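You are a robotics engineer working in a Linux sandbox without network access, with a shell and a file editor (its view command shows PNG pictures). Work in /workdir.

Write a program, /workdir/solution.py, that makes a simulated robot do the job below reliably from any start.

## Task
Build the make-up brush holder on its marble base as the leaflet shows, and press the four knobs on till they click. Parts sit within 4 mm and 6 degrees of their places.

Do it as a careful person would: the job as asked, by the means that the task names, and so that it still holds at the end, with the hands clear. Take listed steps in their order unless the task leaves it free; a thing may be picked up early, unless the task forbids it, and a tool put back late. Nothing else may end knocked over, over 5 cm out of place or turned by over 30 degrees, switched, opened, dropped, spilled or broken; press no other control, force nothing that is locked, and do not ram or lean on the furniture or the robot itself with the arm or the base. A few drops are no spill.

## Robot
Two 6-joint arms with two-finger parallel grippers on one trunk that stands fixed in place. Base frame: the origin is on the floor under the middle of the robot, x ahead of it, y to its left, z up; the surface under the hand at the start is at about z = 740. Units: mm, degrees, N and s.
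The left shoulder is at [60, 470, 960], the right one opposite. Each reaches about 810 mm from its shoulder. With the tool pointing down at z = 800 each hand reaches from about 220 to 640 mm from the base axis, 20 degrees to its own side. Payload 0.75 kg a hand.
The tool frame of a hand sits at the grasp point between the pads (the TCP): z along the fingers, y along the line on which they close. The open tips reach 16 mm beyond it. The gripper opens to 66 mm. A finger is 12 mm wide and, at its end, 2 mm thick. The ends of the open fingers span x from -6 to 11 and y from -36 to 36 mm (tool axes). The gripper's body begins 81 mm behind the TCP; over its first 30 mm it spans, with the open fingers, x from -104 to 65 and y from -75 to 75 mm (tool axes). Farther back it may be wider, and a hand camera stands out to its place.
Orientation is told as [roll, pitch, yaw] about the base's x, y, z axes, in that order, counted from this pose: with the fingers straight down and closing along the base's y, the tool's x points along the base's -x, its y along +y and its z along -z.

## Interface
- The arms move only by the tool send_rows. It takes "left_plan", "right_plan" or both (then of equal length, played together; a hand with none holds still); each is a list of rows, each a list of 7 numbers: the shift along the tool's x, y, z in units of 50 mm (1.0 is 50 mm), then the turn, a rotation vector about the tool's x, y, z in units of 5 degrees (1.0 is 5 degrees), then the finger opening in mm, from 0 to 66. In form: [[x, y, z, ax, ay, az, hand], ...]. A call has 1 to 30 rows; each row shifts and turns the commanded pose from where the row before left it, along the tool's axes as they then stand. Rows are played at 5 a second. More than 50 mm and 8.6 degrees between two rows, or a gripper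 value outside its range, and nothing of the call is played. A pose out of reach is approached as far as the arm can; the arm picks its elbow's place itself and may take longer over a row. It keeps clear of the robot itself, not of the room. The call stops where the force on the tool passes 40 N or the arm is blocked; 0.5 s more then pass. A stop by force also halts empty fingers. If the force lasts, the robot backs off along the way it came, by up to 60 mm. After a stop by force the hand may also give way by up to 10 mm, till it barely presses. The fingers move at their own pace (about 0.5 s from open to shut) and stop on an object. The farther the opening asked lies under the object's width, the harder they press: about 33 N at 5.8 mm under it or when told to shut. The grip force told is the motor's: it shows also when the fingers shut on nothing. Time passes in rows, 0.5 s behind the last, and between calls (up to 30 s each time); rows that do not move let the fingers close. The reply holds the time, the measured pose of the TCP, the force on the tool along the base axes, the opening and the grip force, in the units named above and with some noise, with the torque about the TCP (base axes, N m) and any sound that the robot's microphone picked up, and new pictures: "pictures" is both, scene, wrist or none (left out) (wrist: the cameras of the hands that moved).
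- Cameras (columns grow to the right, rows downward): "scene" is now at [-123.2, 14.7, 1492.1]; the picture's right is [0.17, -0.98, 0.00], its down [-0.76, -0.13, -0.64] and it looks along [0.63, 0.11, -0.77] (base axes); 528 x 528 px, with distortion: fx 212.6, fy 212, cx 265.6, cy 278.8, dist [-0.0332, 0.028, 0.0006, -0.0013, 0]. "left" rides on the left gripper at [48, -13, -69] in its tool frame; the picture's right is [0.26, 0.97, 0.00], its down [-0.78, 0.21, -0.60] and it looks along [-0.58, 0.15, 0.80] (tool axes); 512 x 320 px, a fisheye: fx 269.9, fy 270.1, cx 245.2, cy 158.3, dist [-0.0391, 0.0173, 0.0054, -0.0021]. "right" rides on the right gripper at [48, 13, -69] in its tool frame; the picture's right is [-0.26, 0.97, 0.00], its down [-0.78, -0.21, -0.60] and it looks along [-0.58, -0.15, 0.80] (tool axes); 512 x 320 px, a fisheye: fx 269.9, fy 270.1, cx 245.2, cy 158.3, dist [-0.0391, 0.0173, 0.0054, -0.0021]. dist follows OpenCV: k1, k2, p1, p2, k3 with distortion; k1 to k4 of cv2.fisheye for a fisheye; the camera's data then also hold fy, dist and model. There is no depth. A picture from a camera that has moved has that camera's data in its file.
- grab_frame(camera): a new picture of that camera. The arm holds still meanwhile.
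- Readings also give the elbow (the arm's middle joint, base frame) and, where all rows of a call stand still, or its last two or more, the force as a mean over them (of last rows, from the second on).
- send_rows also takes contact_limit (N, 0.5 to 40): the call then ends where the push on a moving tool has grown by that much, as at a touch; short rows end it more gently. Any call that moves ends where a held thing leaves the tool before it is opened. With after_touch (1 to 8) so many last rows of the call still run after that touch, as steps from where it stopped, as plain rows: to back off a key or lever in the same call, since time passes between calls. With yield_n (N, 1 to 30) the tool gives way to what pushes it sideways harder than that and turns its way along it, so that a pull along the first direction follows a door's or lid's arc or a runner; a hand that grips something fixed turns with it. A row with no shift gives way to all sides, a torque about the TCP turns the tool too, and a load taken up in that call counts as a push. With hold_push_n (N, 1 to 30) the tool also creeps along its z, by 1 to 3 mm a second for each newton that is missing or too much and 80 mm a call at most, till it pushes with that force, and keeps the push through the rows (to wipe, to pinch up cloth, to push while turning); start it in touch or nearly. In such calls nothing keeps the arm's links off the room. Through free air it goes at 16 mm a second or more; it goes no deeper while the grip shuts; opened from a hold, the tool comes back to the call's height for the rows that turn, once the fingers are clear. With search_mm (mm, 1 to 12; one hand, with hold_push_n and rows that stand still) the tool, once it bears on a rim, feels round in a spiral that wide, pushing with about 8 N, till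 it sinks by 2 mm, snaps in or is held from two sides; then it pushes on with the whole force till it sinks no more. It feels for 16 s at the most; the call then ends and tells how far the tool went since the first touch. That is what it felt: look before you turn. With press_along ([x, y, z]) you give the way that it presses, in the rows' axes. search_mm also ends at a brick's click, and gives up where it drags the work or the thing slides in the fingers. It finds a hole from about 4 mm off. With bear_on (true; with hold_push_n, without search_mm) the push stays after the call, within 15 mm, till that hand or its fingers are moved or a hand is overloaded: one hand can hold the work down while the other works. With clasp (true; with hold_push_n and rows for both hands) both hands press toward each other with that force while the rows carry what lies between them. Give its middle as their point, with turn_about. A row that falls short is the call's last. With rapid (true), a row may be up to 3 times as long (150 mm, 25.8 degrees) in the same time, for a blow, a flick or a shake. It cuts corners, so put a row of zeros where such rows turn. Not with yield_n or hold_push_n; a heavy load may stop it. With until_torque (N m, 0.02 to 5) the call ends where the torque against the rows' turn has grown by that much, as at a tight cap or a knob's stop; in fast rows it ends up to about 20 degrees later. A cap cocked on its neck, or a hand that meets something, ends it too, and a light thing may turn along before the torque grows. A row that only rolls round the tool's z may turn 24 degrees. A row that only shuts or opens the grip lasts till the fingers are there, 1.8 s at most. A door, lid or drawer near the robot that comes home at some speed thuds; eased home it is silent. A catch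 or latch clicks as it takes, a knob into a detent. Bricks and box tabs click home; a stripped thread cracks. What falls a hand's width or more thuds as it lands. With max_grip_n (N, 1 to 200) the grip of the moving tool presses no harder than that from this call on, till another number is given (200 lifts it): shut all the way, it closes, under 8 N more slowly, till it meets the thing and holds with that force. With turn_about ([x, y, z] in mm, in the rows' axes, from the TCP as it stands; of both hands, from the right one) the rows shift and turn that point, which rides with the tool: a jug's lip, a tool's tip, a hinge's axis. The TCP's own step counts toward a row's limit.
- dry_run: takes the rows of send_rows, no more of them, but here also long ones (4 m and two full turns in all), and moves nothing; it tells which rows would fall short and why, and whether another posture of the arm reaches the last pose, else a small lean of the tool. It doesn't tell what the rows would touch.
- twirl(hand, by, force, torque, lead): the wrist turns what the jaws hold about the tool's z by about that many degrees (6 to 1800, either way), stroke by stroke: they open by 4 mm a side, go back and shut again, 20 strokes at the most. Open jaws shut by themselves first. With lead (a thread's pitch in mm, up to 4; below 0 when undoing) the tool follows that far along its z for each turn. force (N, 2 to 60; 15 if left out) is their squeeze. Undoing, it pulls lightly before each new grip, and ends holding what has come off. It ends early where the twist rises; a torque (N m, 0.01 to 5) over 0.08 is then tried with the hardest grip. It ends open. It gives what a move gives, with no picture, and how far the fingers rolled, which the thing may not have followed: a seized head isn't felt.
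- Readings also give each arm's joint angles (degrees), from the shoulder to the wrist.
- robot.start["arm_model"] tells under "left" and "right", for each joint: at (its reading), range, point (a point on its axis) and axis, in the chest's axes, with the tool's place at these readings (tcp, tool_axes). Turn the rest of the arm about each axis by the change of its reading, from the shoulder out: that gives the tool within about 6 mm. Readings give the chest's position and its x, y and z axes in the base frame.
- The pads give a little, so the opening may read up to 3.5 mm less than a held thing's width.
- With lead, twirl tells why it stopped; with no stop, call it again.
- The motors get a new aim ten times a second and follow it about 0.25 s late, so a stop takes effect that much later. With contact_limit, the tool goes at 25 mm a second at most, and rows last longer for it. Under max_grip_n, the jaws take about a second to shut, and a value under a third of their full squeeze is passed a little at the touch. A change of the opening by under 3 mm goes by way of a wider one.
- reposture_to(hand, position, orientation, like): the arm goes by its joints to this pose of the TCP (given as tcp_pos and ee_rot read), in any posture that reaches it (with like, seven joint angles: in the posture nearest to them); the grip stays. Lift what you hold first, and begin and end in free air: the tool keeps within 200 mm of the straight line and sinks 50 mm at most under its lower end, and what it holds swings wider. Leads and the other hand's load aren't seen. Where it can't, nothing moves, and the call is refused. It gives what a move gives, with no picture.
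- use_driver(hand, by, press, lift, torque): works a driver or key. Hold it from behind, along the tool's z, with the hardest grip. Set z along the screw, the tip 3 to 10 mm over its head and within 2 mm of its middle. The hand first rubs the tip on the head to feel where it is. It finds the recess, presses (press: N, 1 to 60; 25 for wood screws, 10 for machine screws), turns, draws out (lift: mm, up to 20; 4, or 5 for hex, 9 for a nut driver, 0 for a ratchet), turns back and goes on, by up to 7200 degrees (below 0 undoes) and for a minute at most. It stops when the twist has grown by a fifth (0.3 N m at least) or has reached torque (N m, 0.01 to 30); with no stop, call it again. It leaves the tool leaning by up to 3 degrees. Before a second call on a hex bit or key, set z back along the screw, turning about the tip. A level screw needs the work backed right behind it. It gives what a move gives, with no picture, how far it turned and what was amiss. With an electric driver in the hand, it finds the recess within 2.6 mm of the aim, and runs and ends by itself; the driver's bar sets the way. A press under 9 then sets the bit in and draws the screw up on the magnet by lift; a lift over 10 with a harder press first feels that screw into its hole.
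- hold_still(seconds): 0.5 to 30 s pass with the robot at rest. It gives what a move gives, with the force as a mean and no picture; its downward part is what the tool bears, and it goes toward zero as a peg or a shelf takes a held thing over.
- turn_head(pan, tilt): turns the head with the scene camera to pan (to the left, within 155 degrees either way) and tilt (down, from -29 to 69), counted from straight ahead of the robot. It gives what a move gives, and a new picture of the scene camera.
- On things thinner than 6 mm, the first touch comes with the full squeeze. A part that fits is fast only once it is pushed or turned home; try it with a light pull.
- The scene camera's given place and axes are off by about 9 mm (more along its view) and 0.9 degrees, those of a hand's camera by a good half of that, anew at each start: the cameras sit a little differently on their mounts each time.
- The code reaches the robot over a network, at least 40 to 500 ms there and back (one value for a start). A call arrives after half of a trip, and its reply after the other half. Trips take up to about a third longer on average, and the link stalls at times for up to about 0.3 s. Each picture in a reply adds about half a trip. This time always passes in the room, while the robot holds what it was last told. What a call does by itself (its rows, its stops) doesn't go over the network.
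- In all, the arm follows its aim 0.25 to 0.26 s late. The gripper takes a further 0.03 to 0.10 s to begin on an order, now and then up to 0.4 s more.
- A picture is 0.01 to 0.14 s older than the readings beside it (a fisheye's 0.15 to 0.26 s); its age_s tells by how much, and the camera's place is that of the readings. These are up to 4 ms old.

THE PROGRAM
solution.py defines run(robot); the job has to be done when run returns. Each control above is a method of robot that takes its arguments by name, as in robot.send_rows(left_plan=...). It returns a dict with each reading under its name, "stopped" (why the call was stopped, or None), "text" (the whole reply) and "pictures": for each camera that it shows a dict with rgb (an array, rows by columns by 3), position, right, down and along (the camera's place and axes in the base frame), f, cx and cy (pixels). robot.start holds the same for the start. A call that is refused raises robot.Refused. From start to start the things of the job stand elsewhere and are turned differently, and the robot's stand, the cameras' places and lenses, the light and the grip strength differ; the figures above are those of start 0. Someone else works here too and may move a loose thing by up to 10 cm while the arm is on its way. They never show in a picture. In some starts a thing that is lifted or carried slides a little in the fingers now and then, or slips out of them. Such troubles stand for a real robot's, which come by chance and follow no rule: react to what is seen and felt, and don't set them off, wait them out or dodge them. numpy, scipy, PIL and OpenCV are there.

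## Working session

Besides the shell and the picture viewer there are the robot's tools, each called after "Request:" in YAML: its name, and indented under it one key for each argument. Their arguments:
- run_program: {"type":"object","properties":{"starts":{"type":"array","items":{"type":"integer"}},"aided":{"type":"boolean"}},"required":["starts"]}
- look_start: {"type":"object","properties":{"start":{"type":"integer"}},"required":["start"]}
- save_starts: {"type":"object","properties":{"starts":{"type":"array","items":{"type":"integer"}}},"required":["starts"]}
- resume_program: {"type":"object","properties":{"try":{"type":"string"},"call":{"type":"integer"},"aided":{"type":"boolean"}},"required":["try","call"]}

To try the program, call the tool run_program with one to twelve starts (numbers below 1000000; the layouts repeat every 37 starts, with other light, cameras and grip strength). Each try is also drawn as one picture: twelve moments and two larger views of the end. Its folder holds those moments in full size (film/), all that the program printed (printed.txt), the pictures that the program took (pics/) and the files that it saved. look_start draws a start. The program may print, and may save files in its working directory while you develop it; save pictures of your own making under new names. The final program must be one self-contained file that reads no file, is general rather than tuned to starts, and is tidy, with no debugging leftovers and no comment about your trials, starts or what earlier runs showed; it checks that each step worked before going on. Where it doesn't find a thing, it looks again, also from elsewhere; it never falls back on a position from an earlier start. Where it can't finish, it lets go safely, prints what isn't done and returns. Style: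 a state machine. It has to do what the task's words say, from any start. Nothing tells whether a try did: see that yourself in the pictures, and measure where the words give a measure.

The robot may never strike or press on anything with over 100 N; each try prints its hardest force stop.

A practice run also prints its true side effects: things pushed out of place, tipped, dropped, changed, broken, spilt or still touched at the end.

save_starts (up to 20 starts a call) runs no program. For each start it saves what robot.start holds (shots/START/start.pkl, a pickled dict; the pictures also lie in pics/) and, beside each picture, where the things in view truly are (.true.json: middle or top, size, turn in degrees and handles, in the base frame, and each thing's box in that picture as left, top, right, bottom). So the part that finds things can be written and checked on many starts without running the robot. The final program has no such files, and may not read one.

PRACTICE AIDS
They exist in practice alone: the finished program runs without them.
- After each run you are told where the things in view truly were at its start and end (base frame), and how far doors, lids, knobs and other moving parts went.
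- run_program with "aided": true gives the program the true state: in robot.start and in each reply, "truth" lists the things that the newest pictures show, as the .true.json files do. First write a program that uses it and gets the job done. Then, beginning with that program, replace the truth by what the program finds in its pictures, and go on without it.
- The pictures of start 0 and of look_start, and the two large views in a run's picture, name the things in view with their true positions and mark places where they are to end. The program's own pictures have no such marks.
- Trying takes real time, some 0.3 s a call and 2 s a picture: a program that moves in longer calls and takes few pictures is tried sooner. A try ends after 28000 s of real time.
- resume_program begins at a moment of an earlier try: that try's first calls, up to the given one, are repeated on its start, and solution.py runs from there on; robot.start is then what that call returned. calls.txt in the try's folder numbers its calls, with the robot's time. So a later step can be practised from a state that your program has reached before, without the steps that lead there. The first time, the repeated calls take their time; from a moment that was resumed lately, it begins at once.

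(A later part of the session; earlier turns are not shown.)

Request:
run_program:
  starts: [30,67,104,141,58,95,182,64,65,66,68,133]

```text
start 30: the program ran to its end; ended at 905 s after 550 calls; force stops 0; side effects: none; picture: runs/037_start30/film.png
truly, at the start (base frame, mm): marble base middle [321.0, 143.0, 748.0], turned 179.0 degrees; pink pane middle [523.0, 457.0, 795.0], turned 1.0 degrees; pink pane middle [524.0, 417.0, 795.0], turned 1.0 degrees; pink pane middle [524.0, 377.0, 795.0], turned 1.0 degrees; pink pane middle [525.0, 337.0, 795.0], turned 1.0 degrees; white divider middle [526.0, 297.0, 793.0], turned 1.0 degrees; teal divider middle [527.0, 257.0, 793.0], turned 1.0 degrees; grooved post middle [535.0, -31.0, 808.0], turned -90.0 degrees; grooved post middle [535.0, -87.0, 808.0], turned -90.0 degrees; grooved post middle [535.0, -143.0, 808.0], turned -90.0 degrees; grooved post middle [535.0, -199.0, 808.0], turned -90.0 degrees; top frame middle [435.0, -60.0, 764.0], turned -90.0 degrees; pearl knob middle [299.0, -22.0, 749.0], turned 11.0 degrees; pearl knob middle [472.0, 27.0, 749.0], turned -125.0 degrees; pearl knob middle [520.0, 41.0, 749.0], turned -117.0 degrees; pane board middle [525.0, 356.0, 752.0], turned -89.0 degrees
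truly, at the end (base frame, mm): marble base middle [315.0, 98.0, 748.0], turned 160.0 degrees; pink pane middle [274.0, 113.0, 799.0], turned -110.0 degrees; pink pane middle [330.0, 140.0, 799.0], turned -19.0 degrees; pink pane middle [301.0, 57.0, 799.0], turned -19.0 degrees; pink pane middle [357.0, 84.0, 799.0], turned -110.0 degrees; white divider middle [316.0, 98.0, 793.0], turned -20.0 degrees; teal divider middle [315.0, 98.0, 793.0], turned 70.0 degrees; grooved post middle [371.0, 125.0, 801.0], turned -19.0 degrees; grooved post middle [289.0, 155.0, 801.0], turned -20.0 degrees; grooved post middle [342.0, 42.0, 801.0], turned -19.0 degrees; grooved post middle [259.0, 72.0, 801.0], turned -110.0 degrees; top frame middle [315.0, 99.0, 844.0], turned -110.0 degrees; pearl knob middle [289.0, 155.0, 856.0], turned -69.0 degrees; pearl knob middle [259.0, 72.0, 856.0], turned -145.0 degrees; pearl knob middle [371.0, 125.0, 856.0], turned 14.0 degrees; pearl knob middle [342.0, 42.0, 856.0], turned 59.0 degrees
The holder is built.

start 67: the program ran to its end; ended at 1012 s after 567 calls; force stops 0; side effects: none; picture: runs/037_start67/film.png
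truly, at the start (base frame, mm): marble base middle [321.0, 143.0, 748.0], turned 179.0 degrees; pink pane middle [523.0, 457.0, 795.0], turned 1.0 degrees; pink pane middle [524.0, 417.0, 795.0], turned 1.0 degrees; pink pane middle [524.0, 377.0, 795.0], turned 1.0 degrees; pink pane middle [525.0, 337.0, 795.0], turned 1.0 degrees; white divider middle [526.0, 297.0, 793.0], turned 1.0 degrees; teal divider middle [527.0, 257.0, 793.0], turned 1.0 degrees; grooved post middle [535.0, -31.0, 808.0], turned -90.0 degrees; grooved post middle [535.0, -87.0, 808.0], turned -90.0 degrees; grooved post middle [535.0, -143.0, 808.0], turned -90.0 degrees; grooved post middle [535.0, -199.0, 808.0], turned -90.0 degrees; top frame middle [435.0, -60.0, 764.0], turned -90.0 degrees; pearl knob middle [299.0, -22.0, 749.0], turned 11.0 degrees; pearl knob middle [472.0, 27.0, 749.0], turned -125.0 degrees; pearl knob middle [613.0, -363.0, 749.0], turned 12.0 degrees; pearl knob middle [520.0, 41.0, 749.0], turned -117.0 degrees
truly, at the end (base frame, mm): marble base middle [317.0, 105.0, 748.0], turned 164.0 degrees; pink pane middle [275.0, 116.0, 799.0], turned -106.0 degrees; pink pane middle [330.0, 147.0, 799.0], turned -15.0 degrees; pink pane middle [306.0, 63.0, 799.0], turned -15.0 degrees; pink pane middle [360.0, 94.0, 799.0], turned -106.0 degrees; white divider middle [318.0, 105.0, 793.0], turned -16.0 degrees; teal divider middle [318.0, 105.0, 793.0], turned 74.0 degrees; grooved post middle [372.0, 136.0, 801.0], turned -16.0 degrees; grooved post middle [287.0, 159.0, 801.0], turned -16.0 degrees; grooved post middle [348.0, 51.0, 801.0], turned -16.0 degrees; grooved post middle [264.0, 74.0, 801.0], turned -106.0 degrees; top frame middle [317.0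, 106.0, 844.0], turned -105.0 degrees; pearl knob middle [287.0, 159.0, 856.0], turned -74.0 degrees; pearl knob middle [264.0, 74.0, 856.0], turned -140.0 degrees; pearl knob middle [372.0, 136.0, 856.0], turned 18.0 degrees; pearl knob middle [348.0, 51.0, 856.0], turned 42.0 degrees
The holder is built.

start 104: the program ran to its end; ended at 969 s after 612 calls; force stops 0; side effects: none; picture: runs/037_start104/film.png
truly, at the start (base frame, mm): marble base middle [321.0, 143.0, 748.0], turned 179.0 degrees; pink pane middle [523.0, 457.0, 795.0], turned 1.0 degrees; pink pane middle [523.0, 417.0, 795.0], turned 1.0 degrees; pink pane middle [524.0, 377.0, 795.0], turned 1.0 degrees; pink pane middle [525.0, 337.0, 795.0], turned 1.0 degrees; white divider middle [526.0, 297.0, 793.0], turned 1.0 degrees; teal divider middle [527.0, 257.0, 793.0], turned 1.0 degrees; grooved post middle [535.0, -31.0, 808.0], turned -90.0 degrees; grooved post middle [535.0, -87.0, 808.0], turned -90.0 degrees; grooved post middle [535.0, -143.0, 808.0], turned -90.0 degrees; grooved post middle [535.0, -199.0, 808.0], turned -90.0 degrees; top frame middle [435.0, -60.0, 764.0], turned -90.0 degrees; pearl knob middle [299.0, -22.0, 749.0], turned 11.0 degrees; pearl knob middle [472.0, 27.0, 749.0], turned -125.0 degrees; pearl knob middle [520.0, 41.0, 749.0], turned -117.0 degrees; post board middle [463.0, -115.0, 751.0], turned -90.0 degrees
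truly, at the end (base frame, mm): marble base middle [316.0, 99.0, 748.0], turned 162.0 degrees; pink pane middle [274.0, 112.0, 799.0], turned -108.0 degrees; pink pane middle [330.0, 140.0, 799.0], turned -18.0 degrees; pink pane middle [303.0, 57.0, 799.0], turned -18.0 degrees; pink pane middle [358.0, 85.0, 799.0], turned -108.0 degrees; white divider middle [317.0, 98.0, 793.0], turned -18.0 degrees; teal divider middle [316.0, 98.0, 793.0], turned 72.0 degrees; grooved post middle [372.0, 127.0, 801.0], turned -18.0 degrees; grooved post middle [288.0, 154.0, 801.0], turned -18.0 degrees; grooved post middle [344.0, 43.0, 801.0], turned -18.0 degrees; grooved post middle [261.0, 70.0, 801.0], turned -108.0 degrees; top frame middle [316.0, 100.0, 844.0], turned -108.0 degrees; pearl knob middle [288.0, 154.0, 856.0], turned -67.0 degrees; pearl knob middle [261.0, 70.0, 856.0], turned -142.0 degrees; pearl knob middle [372.0, 127.0, 856.0], turned 15.0 degrees; pearl knob middle [345.0, 43.0, 856.0], turned 59.0 degrees
The holder is built.

start 141: the program ran to its end; ended at 1004 s after 581 calls; force stops 0; side effects: none; picture: runs/037_start141/film.png
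truly, at the start (base frame, mm): marble base middle [321.0, 143.0, 748.0], turned 179.0 degrees; pink pane middle [523.0, 457.0, 795.0], turned 1.0 degrees; pink pane middle [523.0, 417.0, 795.0], turned 1.0 degrees; pink pane middle [524.0, 377.0, 795.0], turned 1.0 degrees; pink pane middle [525.0, 337.0, 795.0], turned 1.0 degrees; white divider middle [526.0, 297.0, 793.0], turned 1.0 degrees; teal divider middle [527.0, 257.0, 793.0], turned 1.0 degrees; grooved post middle [535.0, -31.0, 808.0], turned -90.0 degrees; grooved post middle [535.0, -87.0, 808.0], turned -90.0 degrees; grooved post middle [535.0, -143.0, 808.0], turned -90.0 degrees; grooved post middle [535.0, -199.0, 808.0], turned -90.0 degrees; top frame middle [435.0, -60.0, 764.0], turned -90.0 degrees; pearl knob middle [299.0, -22.0, 749.0], turned 11.0 degrees; pearl knob middle [472.0, 27.0, 749.0], turned -125.0 degrees; pearl knob middle [613.0, -363.0, 749.0], turned 12.0 degrees; pearl knob middle [520.0, 41.0, 749.0], turned -117.0 degrees
truly, at the end (base frame, mm): marble base middle [317.0, 96.0, 748.0], turned 160.0 degrees; pink pane middle [275.0, 110.0, 799.0], turned -110.0 degrees; pink pane middle [332.0, 138.0, 799.0], turned -20.0 degrees; pink pane middle [302.0, 54.0, 799.0], turned -19.0 degrees; pink pane middle [359.0, 81.0, 799.0], turned -110.0 degrees; white divider middle [318.0, 95.0, 793.0], turned -20.0 degrees; teal divider middle [317.0, 95.0, 793.0], turned 70.0 degrees; grooved post middle [373.0, 123.0, 801.0], turned -20.0 degrees; grooved post middle [290.0, 152.0, 801.0], turned -19.0 degrees; grooved post middle [344.0, 40.0, 801.0], turned -20.0 degrees; grooved post middle [261.0, 69.0, 801.0], turned -110.0 degrees; top frame middle [317.0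, 96.0, 844.0], turned -110.0 degrees; pearl knob middle [373.0, 123.0, 856.0], turned 2.0 degrees; pearl knob middle [261.0, 69.0, 856.0], turned -153.0 degrees; pearl knob middle [290.0, 152.0, 856.0], turned 2.0 degrees; pearl knob middle [344.0, 40.0, 856.0], turned 50.0 degrees
The holder is built.

start 58: the program ran to its end; ended at 1078 s after 593 calls; force stops 0; side effects: none; picture: runs/037_start58/film.png
truly, at the start (base frame, mm): marble base middle [330.0, 115.0, 748.0], turned 105.0 degrees; pink pane middle [449.0, 470.0, 795.0], turned -7.0 degrees; pink pane middle [444.0, 430.0, 795.0], turned -7.0 degrees; pink pane middle [439.0, 390.0, 795.0], turned -7.0 degrees; pink pane middle [434.0, 350.0, 795.0], turned -7.0 degrees; white divider middle [429.0, 311.0, 793.0], turned -7.0 degrees; teal divider middle [424.0, 271.0, 793.0], turned -7.0 degrees; grooved post middle [485.0, -31.0, 808.0], turned -90.0 degrees; grooved post middle [485.0, -87.0, 808.0], turned -90.0 degrees; grooved post middle [485.0, -143.0, 808.0], turned -90.0 degrees; grooved post middle [485.0, -199.0, 808.0], turned -90.0 degrees; top frame middle [385.0, -60.0, 764.0], turned -90.0 degrees; pearl knob middle [352.0, -278.0, 749.0], turned -154.0 degrees; pearl knob middle [533.0, -144.0, 749.0], turned -101.0 degrees; pearl knob middle [552.0, 45.0, 749.0], turned 59.0 degrees; pearl knob middle [349.0, -342.0, 749.0], turned -142.0 degrees
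truly, at the end (base frame, mm): marble base middle [284.0, 86.0, 748.0], turned 99.0 degrees; pink pane middle [277.0, 130.0, 799.0], turned 9.0 degrees; pink pane middle [240.0, 79.0, 799.0], turned -81.0 degrees; pink pane middle [327.0, 93.0, 799.0], turned -81.0 degrees; pink pane middle [291.0, 42.0, 799.0], turned 9.0 degrees; white divider middle [284.0, 85.0, 793.0], turned -81.0 degrees; teal divider middle [284.0, 86.0, 793.0], turned -171.0 degrees; grooved post middle [320.0, 137.0, 801.0], turned 9.0 degrees; grooved post middle [234.0, 122.0, 801.0], turned 10.0 degrees; grooved post middle [334.0, 50.0, 801.0], turned 9.0 degrees; grooved post middle [247.0, 36.0, 801.0], turned -81.0 degrees; top frame middle [284.0, 86.0, 844.0], turned 9.0 degrees; pearl knob middle [320.0, 137.0, 856.0], turned -5.0 degrees; pearl knob middle [247.0, 36.0, 856.0], turned 153.0 degrees; pearl knob middle [334.0, 50.0, 856.0], turned -11.0 degrees; pearl knob middle [234.0, 122.0, 856.0], turned -11.0 degrees
The holder is built.

start 95: the program ran to its end; ended at 1171 s after 598 calls; force stops 0; side effects: none; picture: runs/037_start95/film.png
truly, at the start (base frame, mm): marble base middle [330.0, 115.0, 748.0], turned 105.0 degrees; pink pane middle [449.0, 470.0, 795.0], turned -7.0 degrees; pink pane middle [444.0, 430.0, 795.0], turned -7.0 degrees; pink pane middle [439.0, 390.0, 795.0], turned -7.0 degrees; pink pane middle [434.0, 350.0, 795.0], turned -7.0 degrees; white divider middle [429.0, 311.0, 793.0], turned -7.0 degrees; teal divider middle [424.0, 271.0, 793.0], turned -7.0 degrees; grooved post middle [485.0, -31.0, 808.0], turned -90.0 degrees; grooved post middle [485.0, -87.0, 808.0], turned -90.0 degrees; grooved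 post middle [485.0, -143.0, 808.0], turned -90.0 degrees; grooved post middle [485.0, -199.0, 808.0], turned -90.0 degrees; top frame middle [385.0, -60.0, 764.0], turned -90.0 degrees; pearl knob middle [352.0, -278.0, 749.0], turned -154.0 degrees; pearl knob middle [552.0, 45.0, 749.0], turned 59.0 degrees; pearl knob middle [349.0, -342.0, 749.0], turned -142.0 degrees; post board middle [413.0, -115.0, 751.0], turned -90.0 degrees
truly, at the end (base frame, mm): marble base middle [285.0, 79.0, 748.0], turned 105.0 degrees; pink pane middle [274.0, 122.0, 799.0], turned 15.0 degrees; pink pane middle [242.0, 68.0, 799.0], turned -75.0 degrees; pink pane middle [328.0, 90.0, 799.0], turned -75.0 degrees; pink pane middle [296.0, 36.0, 799.0], turned 15.0 degrees; white divider middle [285.0, 78.0, 793.0], turned -76.0 degrees; teal divider middle [285.0, 79.0, 793.0], turned -165.0 degrees; grooved post middle [316.0, 133.0, 801.0], turned 15.0 degrees; grooved post middle [231.0, 110.0, 801.0], turned 14.0 degrees; grooved post middle [338.0, 47.0, 801.0], turned 15.0 degrees; grooved post middle [253.0, 25.0, 801.0], turned -77.0 degrees; top frame middle [285.0, 79.0, 844.0], turned 15.0 degrees; pearl knob middle [316.0, 133.0, 856.0], turned 20.0 degrees; pearl knob middle [253.0, 25.0, 856.0], turned 159.0 degrees; pearl knob middle [338.0, 47.0, 856.0], turned -4.0 degrees; pearl knob middle [231.0, 110.0, 856.0], turned 152.0 degrees
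The holder is built.

start 182: the program ran to its end; ended at 1128 s after 629 calls; force stops 0; side effects: none; picture: runs/037_start182/film.png
truly, at the start (base frame, mm): marble base middle [525.0, 224.0, 748.0], turned 11.0 degrees; pink pane middle [375.0, 570.0, 795.0], turned 4.0 degrees; pink pane middle [378.0, 530.0, 795.0], turned 4.0 degrees; pink pane middle [381.0, 490.0, 795.0], turned 4.0 degrees; pink pane middle [384.0, 451.0, 795.0], turned 4.0 degrees; white divider middle [387.0, 411.0, 793.0], turned 4.0 degrees; teal divider middle [390.0, 371.0, 793.0], turned 4.0 degrees; grooved post middle [485.0, 69.0, 808.0], turned -90.0 degrees; grooved post middle [485.0, 13.0, 808.0], turned -90.0 degrees; grooved post middle [485.0, -43.0, 808.0], turned -90.0 degrees; grooved post middle [485.0, -99.0, 808.0], turned -90.0 degrees; top frame middle [385.0, 40.0, 764.0], turned -90.0 degrees; pearl knob middle [289.0, -152.0, 749.0], turned -130.0 degrees; pearl knob middle [563.0, -198.0, 749.0], turned -86.0 degrees; pearl knob middle [384.0, 223.0, 749.0], turned -114.0 degrees; pearl knob middle [513.0, -273.0, 749.0], turned -63.0 degrees
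truly, at the end (base frame, mm): marble base middle [280.0, 200.0, 748.0], turned -13.0 degrees; pink pane middle [238.0, 209.0, 799.0], turned -103.0 degrees; pink pane middle [290.0, 242.0, 799.0], turned -13.0 degrees; pink pane middle [271.0, 156.0, 799.0], turned -12.0 degrees; pink pane middle [323.0, 190.0, 799.0], turned -103.0 degrees; white divider middle [281.0, 198.0, 793.0], turned -13.0 degrees; teal divider middle [281.0, 199.0, 793.0], turned 77.0 degrees; grooved post middle [314.0, 147.0, 801.0], turned -13.0 degrees; grooved post middle [333.0, 233.0, 801.0], turned -103.0 degrees; grooved post middle [228.0, 166.0, 801.0], turned -103.0 degrees; grooved post middle [247.0, 252.0, 801.0], turned -103.0 degrees; top frame middle [280.0, 200.0, 844.0], turned -13.0 degrees; pearl knob middle [314.0, 147.0, 856.0], turned 56.0 degrees; pearl knob middle [333.0, 233.0, 856.0], turned 96.0 degrees; pearl knob middle [247.0, 252.0, 856.0], turned 55.0 degrees; pearl knob middle [228.0, 166.0, 856.0], turned -176.0 degrees
The holder is built.

start 64: the program ran to its end; ended at 1013 s after 622 calls; force stops 0; side effects: none; picture: runs/037_start64/film.png
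truly, at the start (base frame, mm): marble base middle [519.0, 118.0, 748.0], turned -91.0 degrees; pink pane middle [480.0, 459.0, 795.0], turned -6.0 degrees; pink pane middle [476.0, 419.0, 795.0], turned -6.0 degrees; pink pane middle [471.0, 380.0, 795.0], turned -6.0 degrees; pink pane middle [467.0, 340.0, 795.0], turned -6.0 degrees; white divider middle [462.0, 300.0, 793.0], turned -6.0 degrees; teal divider middle [458.0, 260.0, 793.0], turned -6.0 degrees; grooved post middle [430.0, -36.0, 808.0], turned -99.0 degrees; grooved post middle [421.0, -92.0, 808.0], turned -99.0 degrees; grooved post middle [412.0, -147.0, 808.0], turned -99.0 degrees; grooved post middle [404.0, -202.0, 808.0], turned -99.0 degrees; top frame middle [327.0, -49.0, 764.0], turned -99.0 degrees; pearl knob middle [302.0, 95.0, 749.0], turned -141.0 degrees; pearl knob middle [568.0, 25.0, 749.0], turned -174.0 degrees; pearl knob middle [653.0, -188.0, 749.0], turned 164.0 degrees; pearl knob middle [530.0, -47.0, 749.0], turned 46.0 degrees
truly, at the end (base frame, mm): marble base middle [277.0, 113.0, 748.0], turned -101.0 degrees; pink pane middle [286.0, 157.0, 799.0], turned -11.0 degrees; pink pane middle [234.0, 123.0, 799.0], turned -101.0 degrees; pink pane middle [320.0, 104.0, 799.0], turned -101.0 degrees; pink pane middle [269.0, 70.0, 799.0], turned -12.0 degrees; white divider middle [277.0, 113.0, 793.0], turned -11.0 degrees; teal divider middle [277.0, 113.0, 793.0], turned 79.0 degrees; grooved post middle [311.0, 62.0, 801.0], turned -101.0 degrees; grooved post middle [225.0, 79.0, 801.0], turned -102.0 degrees; grooved post middle [329.0, 148.0, 801.0], turned 168.0 degrees; grooved post middle [242.0, 165.0, 801.0], turned 79.0 degrees; top frame middle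 [276.0, 113.0, 844.0], turned -102.0 degrees; pearl knob middle [225.0, 79.0, 856.0], turned -82.0 degrees; pearl knob middle [311.0, 62.0, 856.0], turned -115.0 degrees; pearl knob middle [328.0, 147.0, 856.0], turned -138.0 degrees; pearl knob middle [242.0, 165.0, 856.0], turned 45.0 degrees
The holder is built.

start 65: the program ran to its end; ended at 930 s after 547 calls; force stops 0; side effects: none; picture: runs/037_start65/film.png
truly, at the start (base frame, mm): marble base middle [335.0, 73.0, 748.0], turned 31.0 degrees; pink pane middle [394.0, 416.0, 795.0], turned 14.0 degrees; pink pane middle [403.0, 377.0, 795.0], turned 14.0 degrees; pink pane middle [413.0, 338.0, 795.0], turned 14.0 degrees; pink pane middle [423.0, 300.0, 795.0], turned 14.0 degrees; white divider middle [433.0, 261.0, 793.0], turned 14.0 degrees; teal divider middle [442.0, 222.0, 793.0], turned 14.0 degrees; grooved post middle [535.0, -81.0, 808.0], turned -90.0 degrees; grooved post middle [535.0, -137.0, 808.0], turned -90.0 degrees; grooved post middle [535.0, -193.0, 808.0], turned -90.0 degrees; grooved post middle [535.0, -249.0, 808.0], turned -90.0 degrees; top frame middle [435.0, -110.0, 764.0], turned -90.0 degrees; pearl knob middle [291.0, -55.0, 749.0], turned -10.0 degrees; pearl knob middle [594.0, 101.0, 749.0], turned 137.0 degrees; pearl knob middle [440.0, -330.0, 749.0], turned 59.0 degrees; pane board middle [418.0, 318.0, 752.0], turned -76.0 degrees
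truly, at the end (base frame, mm): marble base middle [335.0, 73.0, 748.0], turned 32.0 degrees; pink pane middle [312.0, 110.0, 799.0], turned 32.0 degrees; pink pane middle [297.0, 49.0, 799.0], turned -58.0 degrees; pink pane middle [372.0, 96.0, 799.0], turned -59.0 degrees; pink pane middle [358.0, 35.0, 799.0], turned 32.0 degrees; white divider middle [335.0, 72.0, 793.0], turned -58.0 degrees; teal divider middle [335.0, 73.0, 793.0], turned -148.0 degrees; grooved post middle [349.0, 134.0, 801.0], turned -58.0 degrees; grooved post middle [395.0, 59.0, 801.0], turned -57.0 degrees; grooved post middle [274.0, 87.0, 801.0], turned -58.0 degrees; grooved post middle [321.0, 12.0, 801.0], turned -148.0 degrees; top frame middle [335.0, 73.0, 844.0], turned -58.0 degrees; pearl knob middle [321.0, 12.0, 856.0], turned -149.0 degrees; pearl knob middle [274.0, 87.0, 856.0], turned 82.0 degrees; pearl knob middle [395.0, 59.0, 856.0], turned 63.0 degrees; pearl knob middle [349.0, 134.0, 856.0], turned 2.0 degrees
The holder is built.

start 66: the program ran to its end; ended at 1139 s after 625 calls; force stops 0; side effects: none; picture: runs/037_start66/film.png
truly, at the start (base frame, mm): marble base middle [449.0, 114.0, 748.0], turned -169.0 degrees; pink pane middle [507.0, 468.0, 795.0], turned -10.0 degrees; pink pane middle [500.0, 428.0, 795.0], turned -10.0 degrees; pink pane middle [493.0, 389.0, 795.0], turned -10.0 degrees; pink pane middle [486.0, 349.0, 795.0], turned -10.0 degrees; white divider middle [479.0, 310.0, 793.0], turned -10.0 degrees; teal divider middle [472.0, 271.0, 793.0], turned -10.0 degrees; grooved post middle [535.0, -31.0, 808.0], turned -90.0 degrees; grooved post middle [535.0, -87.0, 808.0], turned -90.0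 degrees; grooved post middle [535.0, -143.0, 808.0], turned -90.0 degrees; grooved post middle [535.0, -199.0, 808.0], turned -90.0 degrees; top frame middle [435.0, -60.0, 764.0], turned -90.0 degrees; pearl knob middle [456.0, -308.0, 749.0], turned 13.0 degrees; pearl knob middle [320.0, 59.0, 749.0], turned 98.0 degrees; pane board middle [489.0, 368.0, 752.0], turned -100.0 degrees; brush holder leaflet middle [793.0, 194.0, 873.0], turned -76.0 degrees
truly, at the end (base frame, mm): marble base middle [312.0, 86.0, 748.0], turned 160.0 degrees; pink pane middle [271.0, 102.0, 799.0], turned -110.0 degrees; pink pane middle [327.0, 127.0, 799.0], turned -21.0 degrees; pink pane middle [297.0, 45.0, 799.0], turned -21.0 degrees; pink pane middle [353.0, 70.0, 799.0], turned -111.0 degrees; white divider middle [312.0, 86.0, 793.0], turned -110.0 degrees; teal divider middle [313.0, 86.0, 793.0], turned 160.0 degrees; grooved post middle [369.0, 112.0, 801.0], turned -21.0 degrees; grooved post middle [286.0, 143.0, 801.0], turned -20.0 degrees; grooved post middle [338.0, 29.0, 801.0], turned -20.0 degrees; grooved post middle [255.0, 60.0, 801.0], turned -20.0 degrees; top frame middle [312.0, 86.0, 844.0], turned -110.0 degrees; pearl knob middle [255.0, 61.0, 856.0], turned 113.0 degrees; pearl knob middle [286.0, 143.0, 856.0], turned 40.0 degrees; pearl knob middle [338.0, 29.0, 856.0], turned 104.0 degrees; pearl knob middle [369.0, 112.0, 856.0], turned -64.0 degrees
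The holder is built.

start 68: the program ran to its end; ended at 963 s after 655 calls; force stops 0; side effects: none; picture: runs/037_start68/film.png
truly, at the start (base frame, mm): marble base middle [420.0, 111.0, 748.0], turned 167.0 degrees; pink pane middle [470.0, 462.0, 795.0], turned -20.0 degrees; pink pane middle [456.0, 424.0, 795.0], turned -20.0 degrees; pink pane middle [442.0, 387.0, 795.0], turned -20.0 degrees; pink pane middle [428.0, 349.0, 795.0], turned -20.0 degrees; white divider middle [415.0, 312.0, 793.0], turned -20.0 degrees; teal divider middle [401.0, 274.0, 793.0], turned -20.0 degrees; grooved post middle [485.0, -31.0, 808.0], turned -90.0 degrees; grooved post middle [485.0, -87.0, 808.0], turned -90.0 degrees; grooved post middle [485.0, -143.0, 808.0], turned -90.0 degrees; grooved post middle [485.0, -199.0, 808.0], turned -90.0 degrees; top frame middle [385.0, -60.0, 764.0], turned -90.0 degrees; pearl knob middle [650.0, -342.0, 749.0], turned -134.0 degrees; pearl knob middle [463.0, -316.0, 749.0], turned 91.0 degrees; pearl knob middle [605.0, -65.0, 749.0], turned 174.0 degrees; pearl knob middle [394.0, -342.0, 749.0], turned -148.0 degrees
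truly, at the end (base frame, mm): marble base middle [301.0, 94.0, 748.0], turned 167.0 degrees; pink pane middle [259.0, 105.0, 799.0], turned -103.0 degrees; pink pane middle [311.0, 137.0, 799.0], turned -13.0 degrees; pink pane middle [292.0, 51.0, 799.0], turned -13.0 degrees; pink pane middle [344.0, 84.0, 799.0], turned -103.0 degrees; white divider middle [301.0, 94.0, 793.0], turned -104.0 degrees; teal divider middle [301.0, 94.0, 793.0], turned 166.0 degrees; grooved post middle [354.0, 127.0, 801.0], turned -13.0 degrees; grooved post middle [269.0, 147.0, 801.0], turned -13.0 degrees; grooved post middle [334.0, 41.0, 801.0], turned -13.0 degrees; grooved post middle [248.0, 62.0, 801.0], turned -14.0 degrees; top frame middle [301.0, 94.0, 844.0], turned 167.0 degrees; pearl knob middle [334.0, 41.0, 856.0], turned -110.0 degrees; pearl knob middle [248.0, 62.0, 856.0], turned 26.0 degrees; pearl knob middle [354.0, 127.0, 856.0], turned -129.0 degrees; pearl knob middle [269.0, 147.0, 856.0], turned 169.0 degrees
The holder is built.

start 133: the program ran to its end; ended at 884 s after 590 calls; force stops 0; side effects: none; picture: runs/037_start133/film.png
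truly, at the start (base frame, mm): marble base middle [489.0, 58.0, 748.0], turned -76.0 degrees; pink pane middle [410.0, 406.0, 795.0], turned 3.0 degrees; pink pane middle [412.0, 366.0, 795.0], turned 3.0 degrees; pink pane middle [414.0, 326.0, 795.0], turned 3.0 degrees; pink pane middle [416.0, 286.0, 795.0], turned 3.0 degrees; white divider middle [419.0, 246.0, 793.0], turned 3.0 degrees; teal divider middle [421.0, 206.0, 793.0], turned 3.0 degrees; grooved post middle [535.0, -81.0, 808.0], turned -90.0 degrees; grooved post middle [535.0, -137.0, 808.0], turned -90.0 degrees; grooved post middle [535.0, -193.0, 808.0], turned -90.0 degrees; grooved post middle [535.0, -249.0, 808.0], turned -90.0 degrees; top frame middle [435.0, -110.0, 764.0], turned -90.0 degrees; pearl knob middle [705.0, -287.0, 749.0], turned 21.0 degrees; pearl knob middle [374.0, 41.0, 749.0], turned 16.0 degrees; pearl knob middle [303.0, 4.0, 749.0], turned -133.0 degrees; pearl knob middle [670.0, -200.0, 749.0], turned -73.0 degrees
truly, at the end (base frame, mm): marble base middle [324.0, 43.0, 748.0], turned -74.0 degrees; pink pane middle [312.0, 85.0, 799.0], turned 16.0 degrees; pink pane middle [282.0, 31.0, 799.0], turned -74.0 degrees; pink pane middle [367.0, 55.0, 799.0], turned -74.0 degrees; pink pane middle [336.0, 0.0, 799.0], turned 15.0 degrees; white divider middle [324.0, 42.0, 793.0], turned -75.0 degrees; teal divider middle [324.0, 43.0, 793.0], turned -164.0 degrees; grooved post middle [354.0, 97.0, 801.0], turned 16.0 degrees; grooved post middle [270.0, 73.0, 801.0], turned 15.0 degrees; grooved post middle [378.0, 12.0, 801.0], turned -74.0 degrees; grooved post middle [294.0, -11.0, 801.0], turned -75.0 degrees; top frame middle [324.0, 42.0, 844.0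], turned 16.0 degrees; pearl knob middle [354.0, 97.0, 856.0], turned 56.0 degrees; pearl knob middle [378.0, 12.0, 856.0], turned -50.0 degrees; pearl knob middle [294.0, -11.0, 856.0], turned -38.0 degrees; pearl knob middle [270.0, 73.0, 856.0], turned -18.0 degrees
The holder is built.
```

```bash
cd /workdir && python tmp/s.py 037 | cut -c1-220 | head -120
```

```text
037_start30 slide W1 T1 P1 P1 P1 P1 p1 p1 p1 p1 F1 < knob is not where it should be>@408 K1 <knob may lie on its side>@444 study:90 K1 HEARD pop STOP None@483 K1 K1 END 905s
037_start58 < marble base is not where it should be>@38 slide W1 T1 P1 P1 P1 P1 p1 p1 p1 p1 F1 K1 <knob may lie on its side>@466 study:90 mv K1 K1 K1 END 1078s
037_start64 mv slide W1 T1 P1 P1 P1 <no free way for right arm>@232 search <no free way for right arm>@241 search <no free way for right arm>@248 search mv P1 p1 p1 p1 p1 F1 < knob is not where it should be>@491 K1 K1 K1
037_start65 W1 T1 P1 P1 P1 P1 p1 p1 p1 p1 F1 < knob is not where it should be>@418 K1 < knob is not where it should be>@453 K1 K1 K1 END 930s
037_start66 mv < knob is not where it should be>@53 slide W3 slide T2 P1 P1 P1 P1 p1 p1 p1 p1 F1 K1 K2 < knob is not where it should be>@559 K1 K1 END 1139s
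037_start67 slide W1 T1 P1 P1 P1 P1 p1 p1 p1 p1 F1 < knob is not where it should be>@429 K1 <knob may lie on its side>@466 study:90 K1 K1 K1 END 1012s
037_start68 slide W1 T1 <REALIGN r moved [ 0.6 -0.4  0.6] 0.72>@145 P1 P1 P1 P1 p1 p1 p1 p1 HEARD None STOP stopped in row 1 (right hand): the held thin@417 <left arm was stopped: stopped in row 1 (righ>@417 search hunt 
037_start95 slide W1 T1 P1 P2 P2 P1 p1 p1 p1 p1 F1 K1 <knob may lie on its side>@478 study:90 mv K1 K1 K1 END 1171s
037_start104 slide W1 T1 P1 P1 P1 P1 p1 p3 p1 p1 F1 < knob is not where it should be>@429 K1 <knob may lie on its side>@465 study:90 <fingers missed knob>@490 <knob may lie on its side>@499 study:90 K1 K1 K1 END 969s
037_start133 mv mv slide W1 T1 P1 P2 P1 P1 p2 p1 p1 p1 F1 K1 K1 < knob is not where it should be>@532 K1 K1 <REALIGN r moved [0. 0. 0.] 0.00>@586 END 884s
037_start141 slide W1 T1 P1 P1 P1 P1 p1 p1 p1 p1 F1 <knob may lie on its side>@410 study:90 K2 K1 <REALIGN l moved [-1.6  1.6  0.1] 0.67>@535 K1 < knob is not where it should be>@543 K1 END 1004s
037_start182 mv slide W1 T1 P1 P1 P1 P1 p1 p1 p1 p1 F1 mv < knob is not where it should be>@453 mv <knob may lie on its side>@481 study:90 mv K1 K1 K1 <REALIGN r moved [-1.6  1.1  1.4] 0.64>@620 K1 <REALIGN r moved [ 2.5
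```

```bash
cd /workdir && diff -r src /tmp/src_037 && echo same; python tmp/lint.py; cat dev/build.py; wc -l src/*
```

```text
same
import sys,glob
parts=sorted(glob.glob('/workdir/src/*.py'))
s=''.join(open(p).read() for p in parts)
open('/workdir/dev/core.py','w').write(s)
if len(sys.argv)>1:
    open('/workdir/solution.py','w').write(s+''.join('\n\n'+open(p).read() for p in sys.argv[1:] if p!='final'))
   149 src/a_geom.py
   279 src/b_shapes.py
   384 src/c_filter.py
   150 src/ca_find.py
    81 src/cb_hunt.py
   220 src/d_hand.py
   224 src/e_plan.py
   203 src/f_parts.py
   407 src/g_fit.py
   616 src/h_job.py
  2713 total
```

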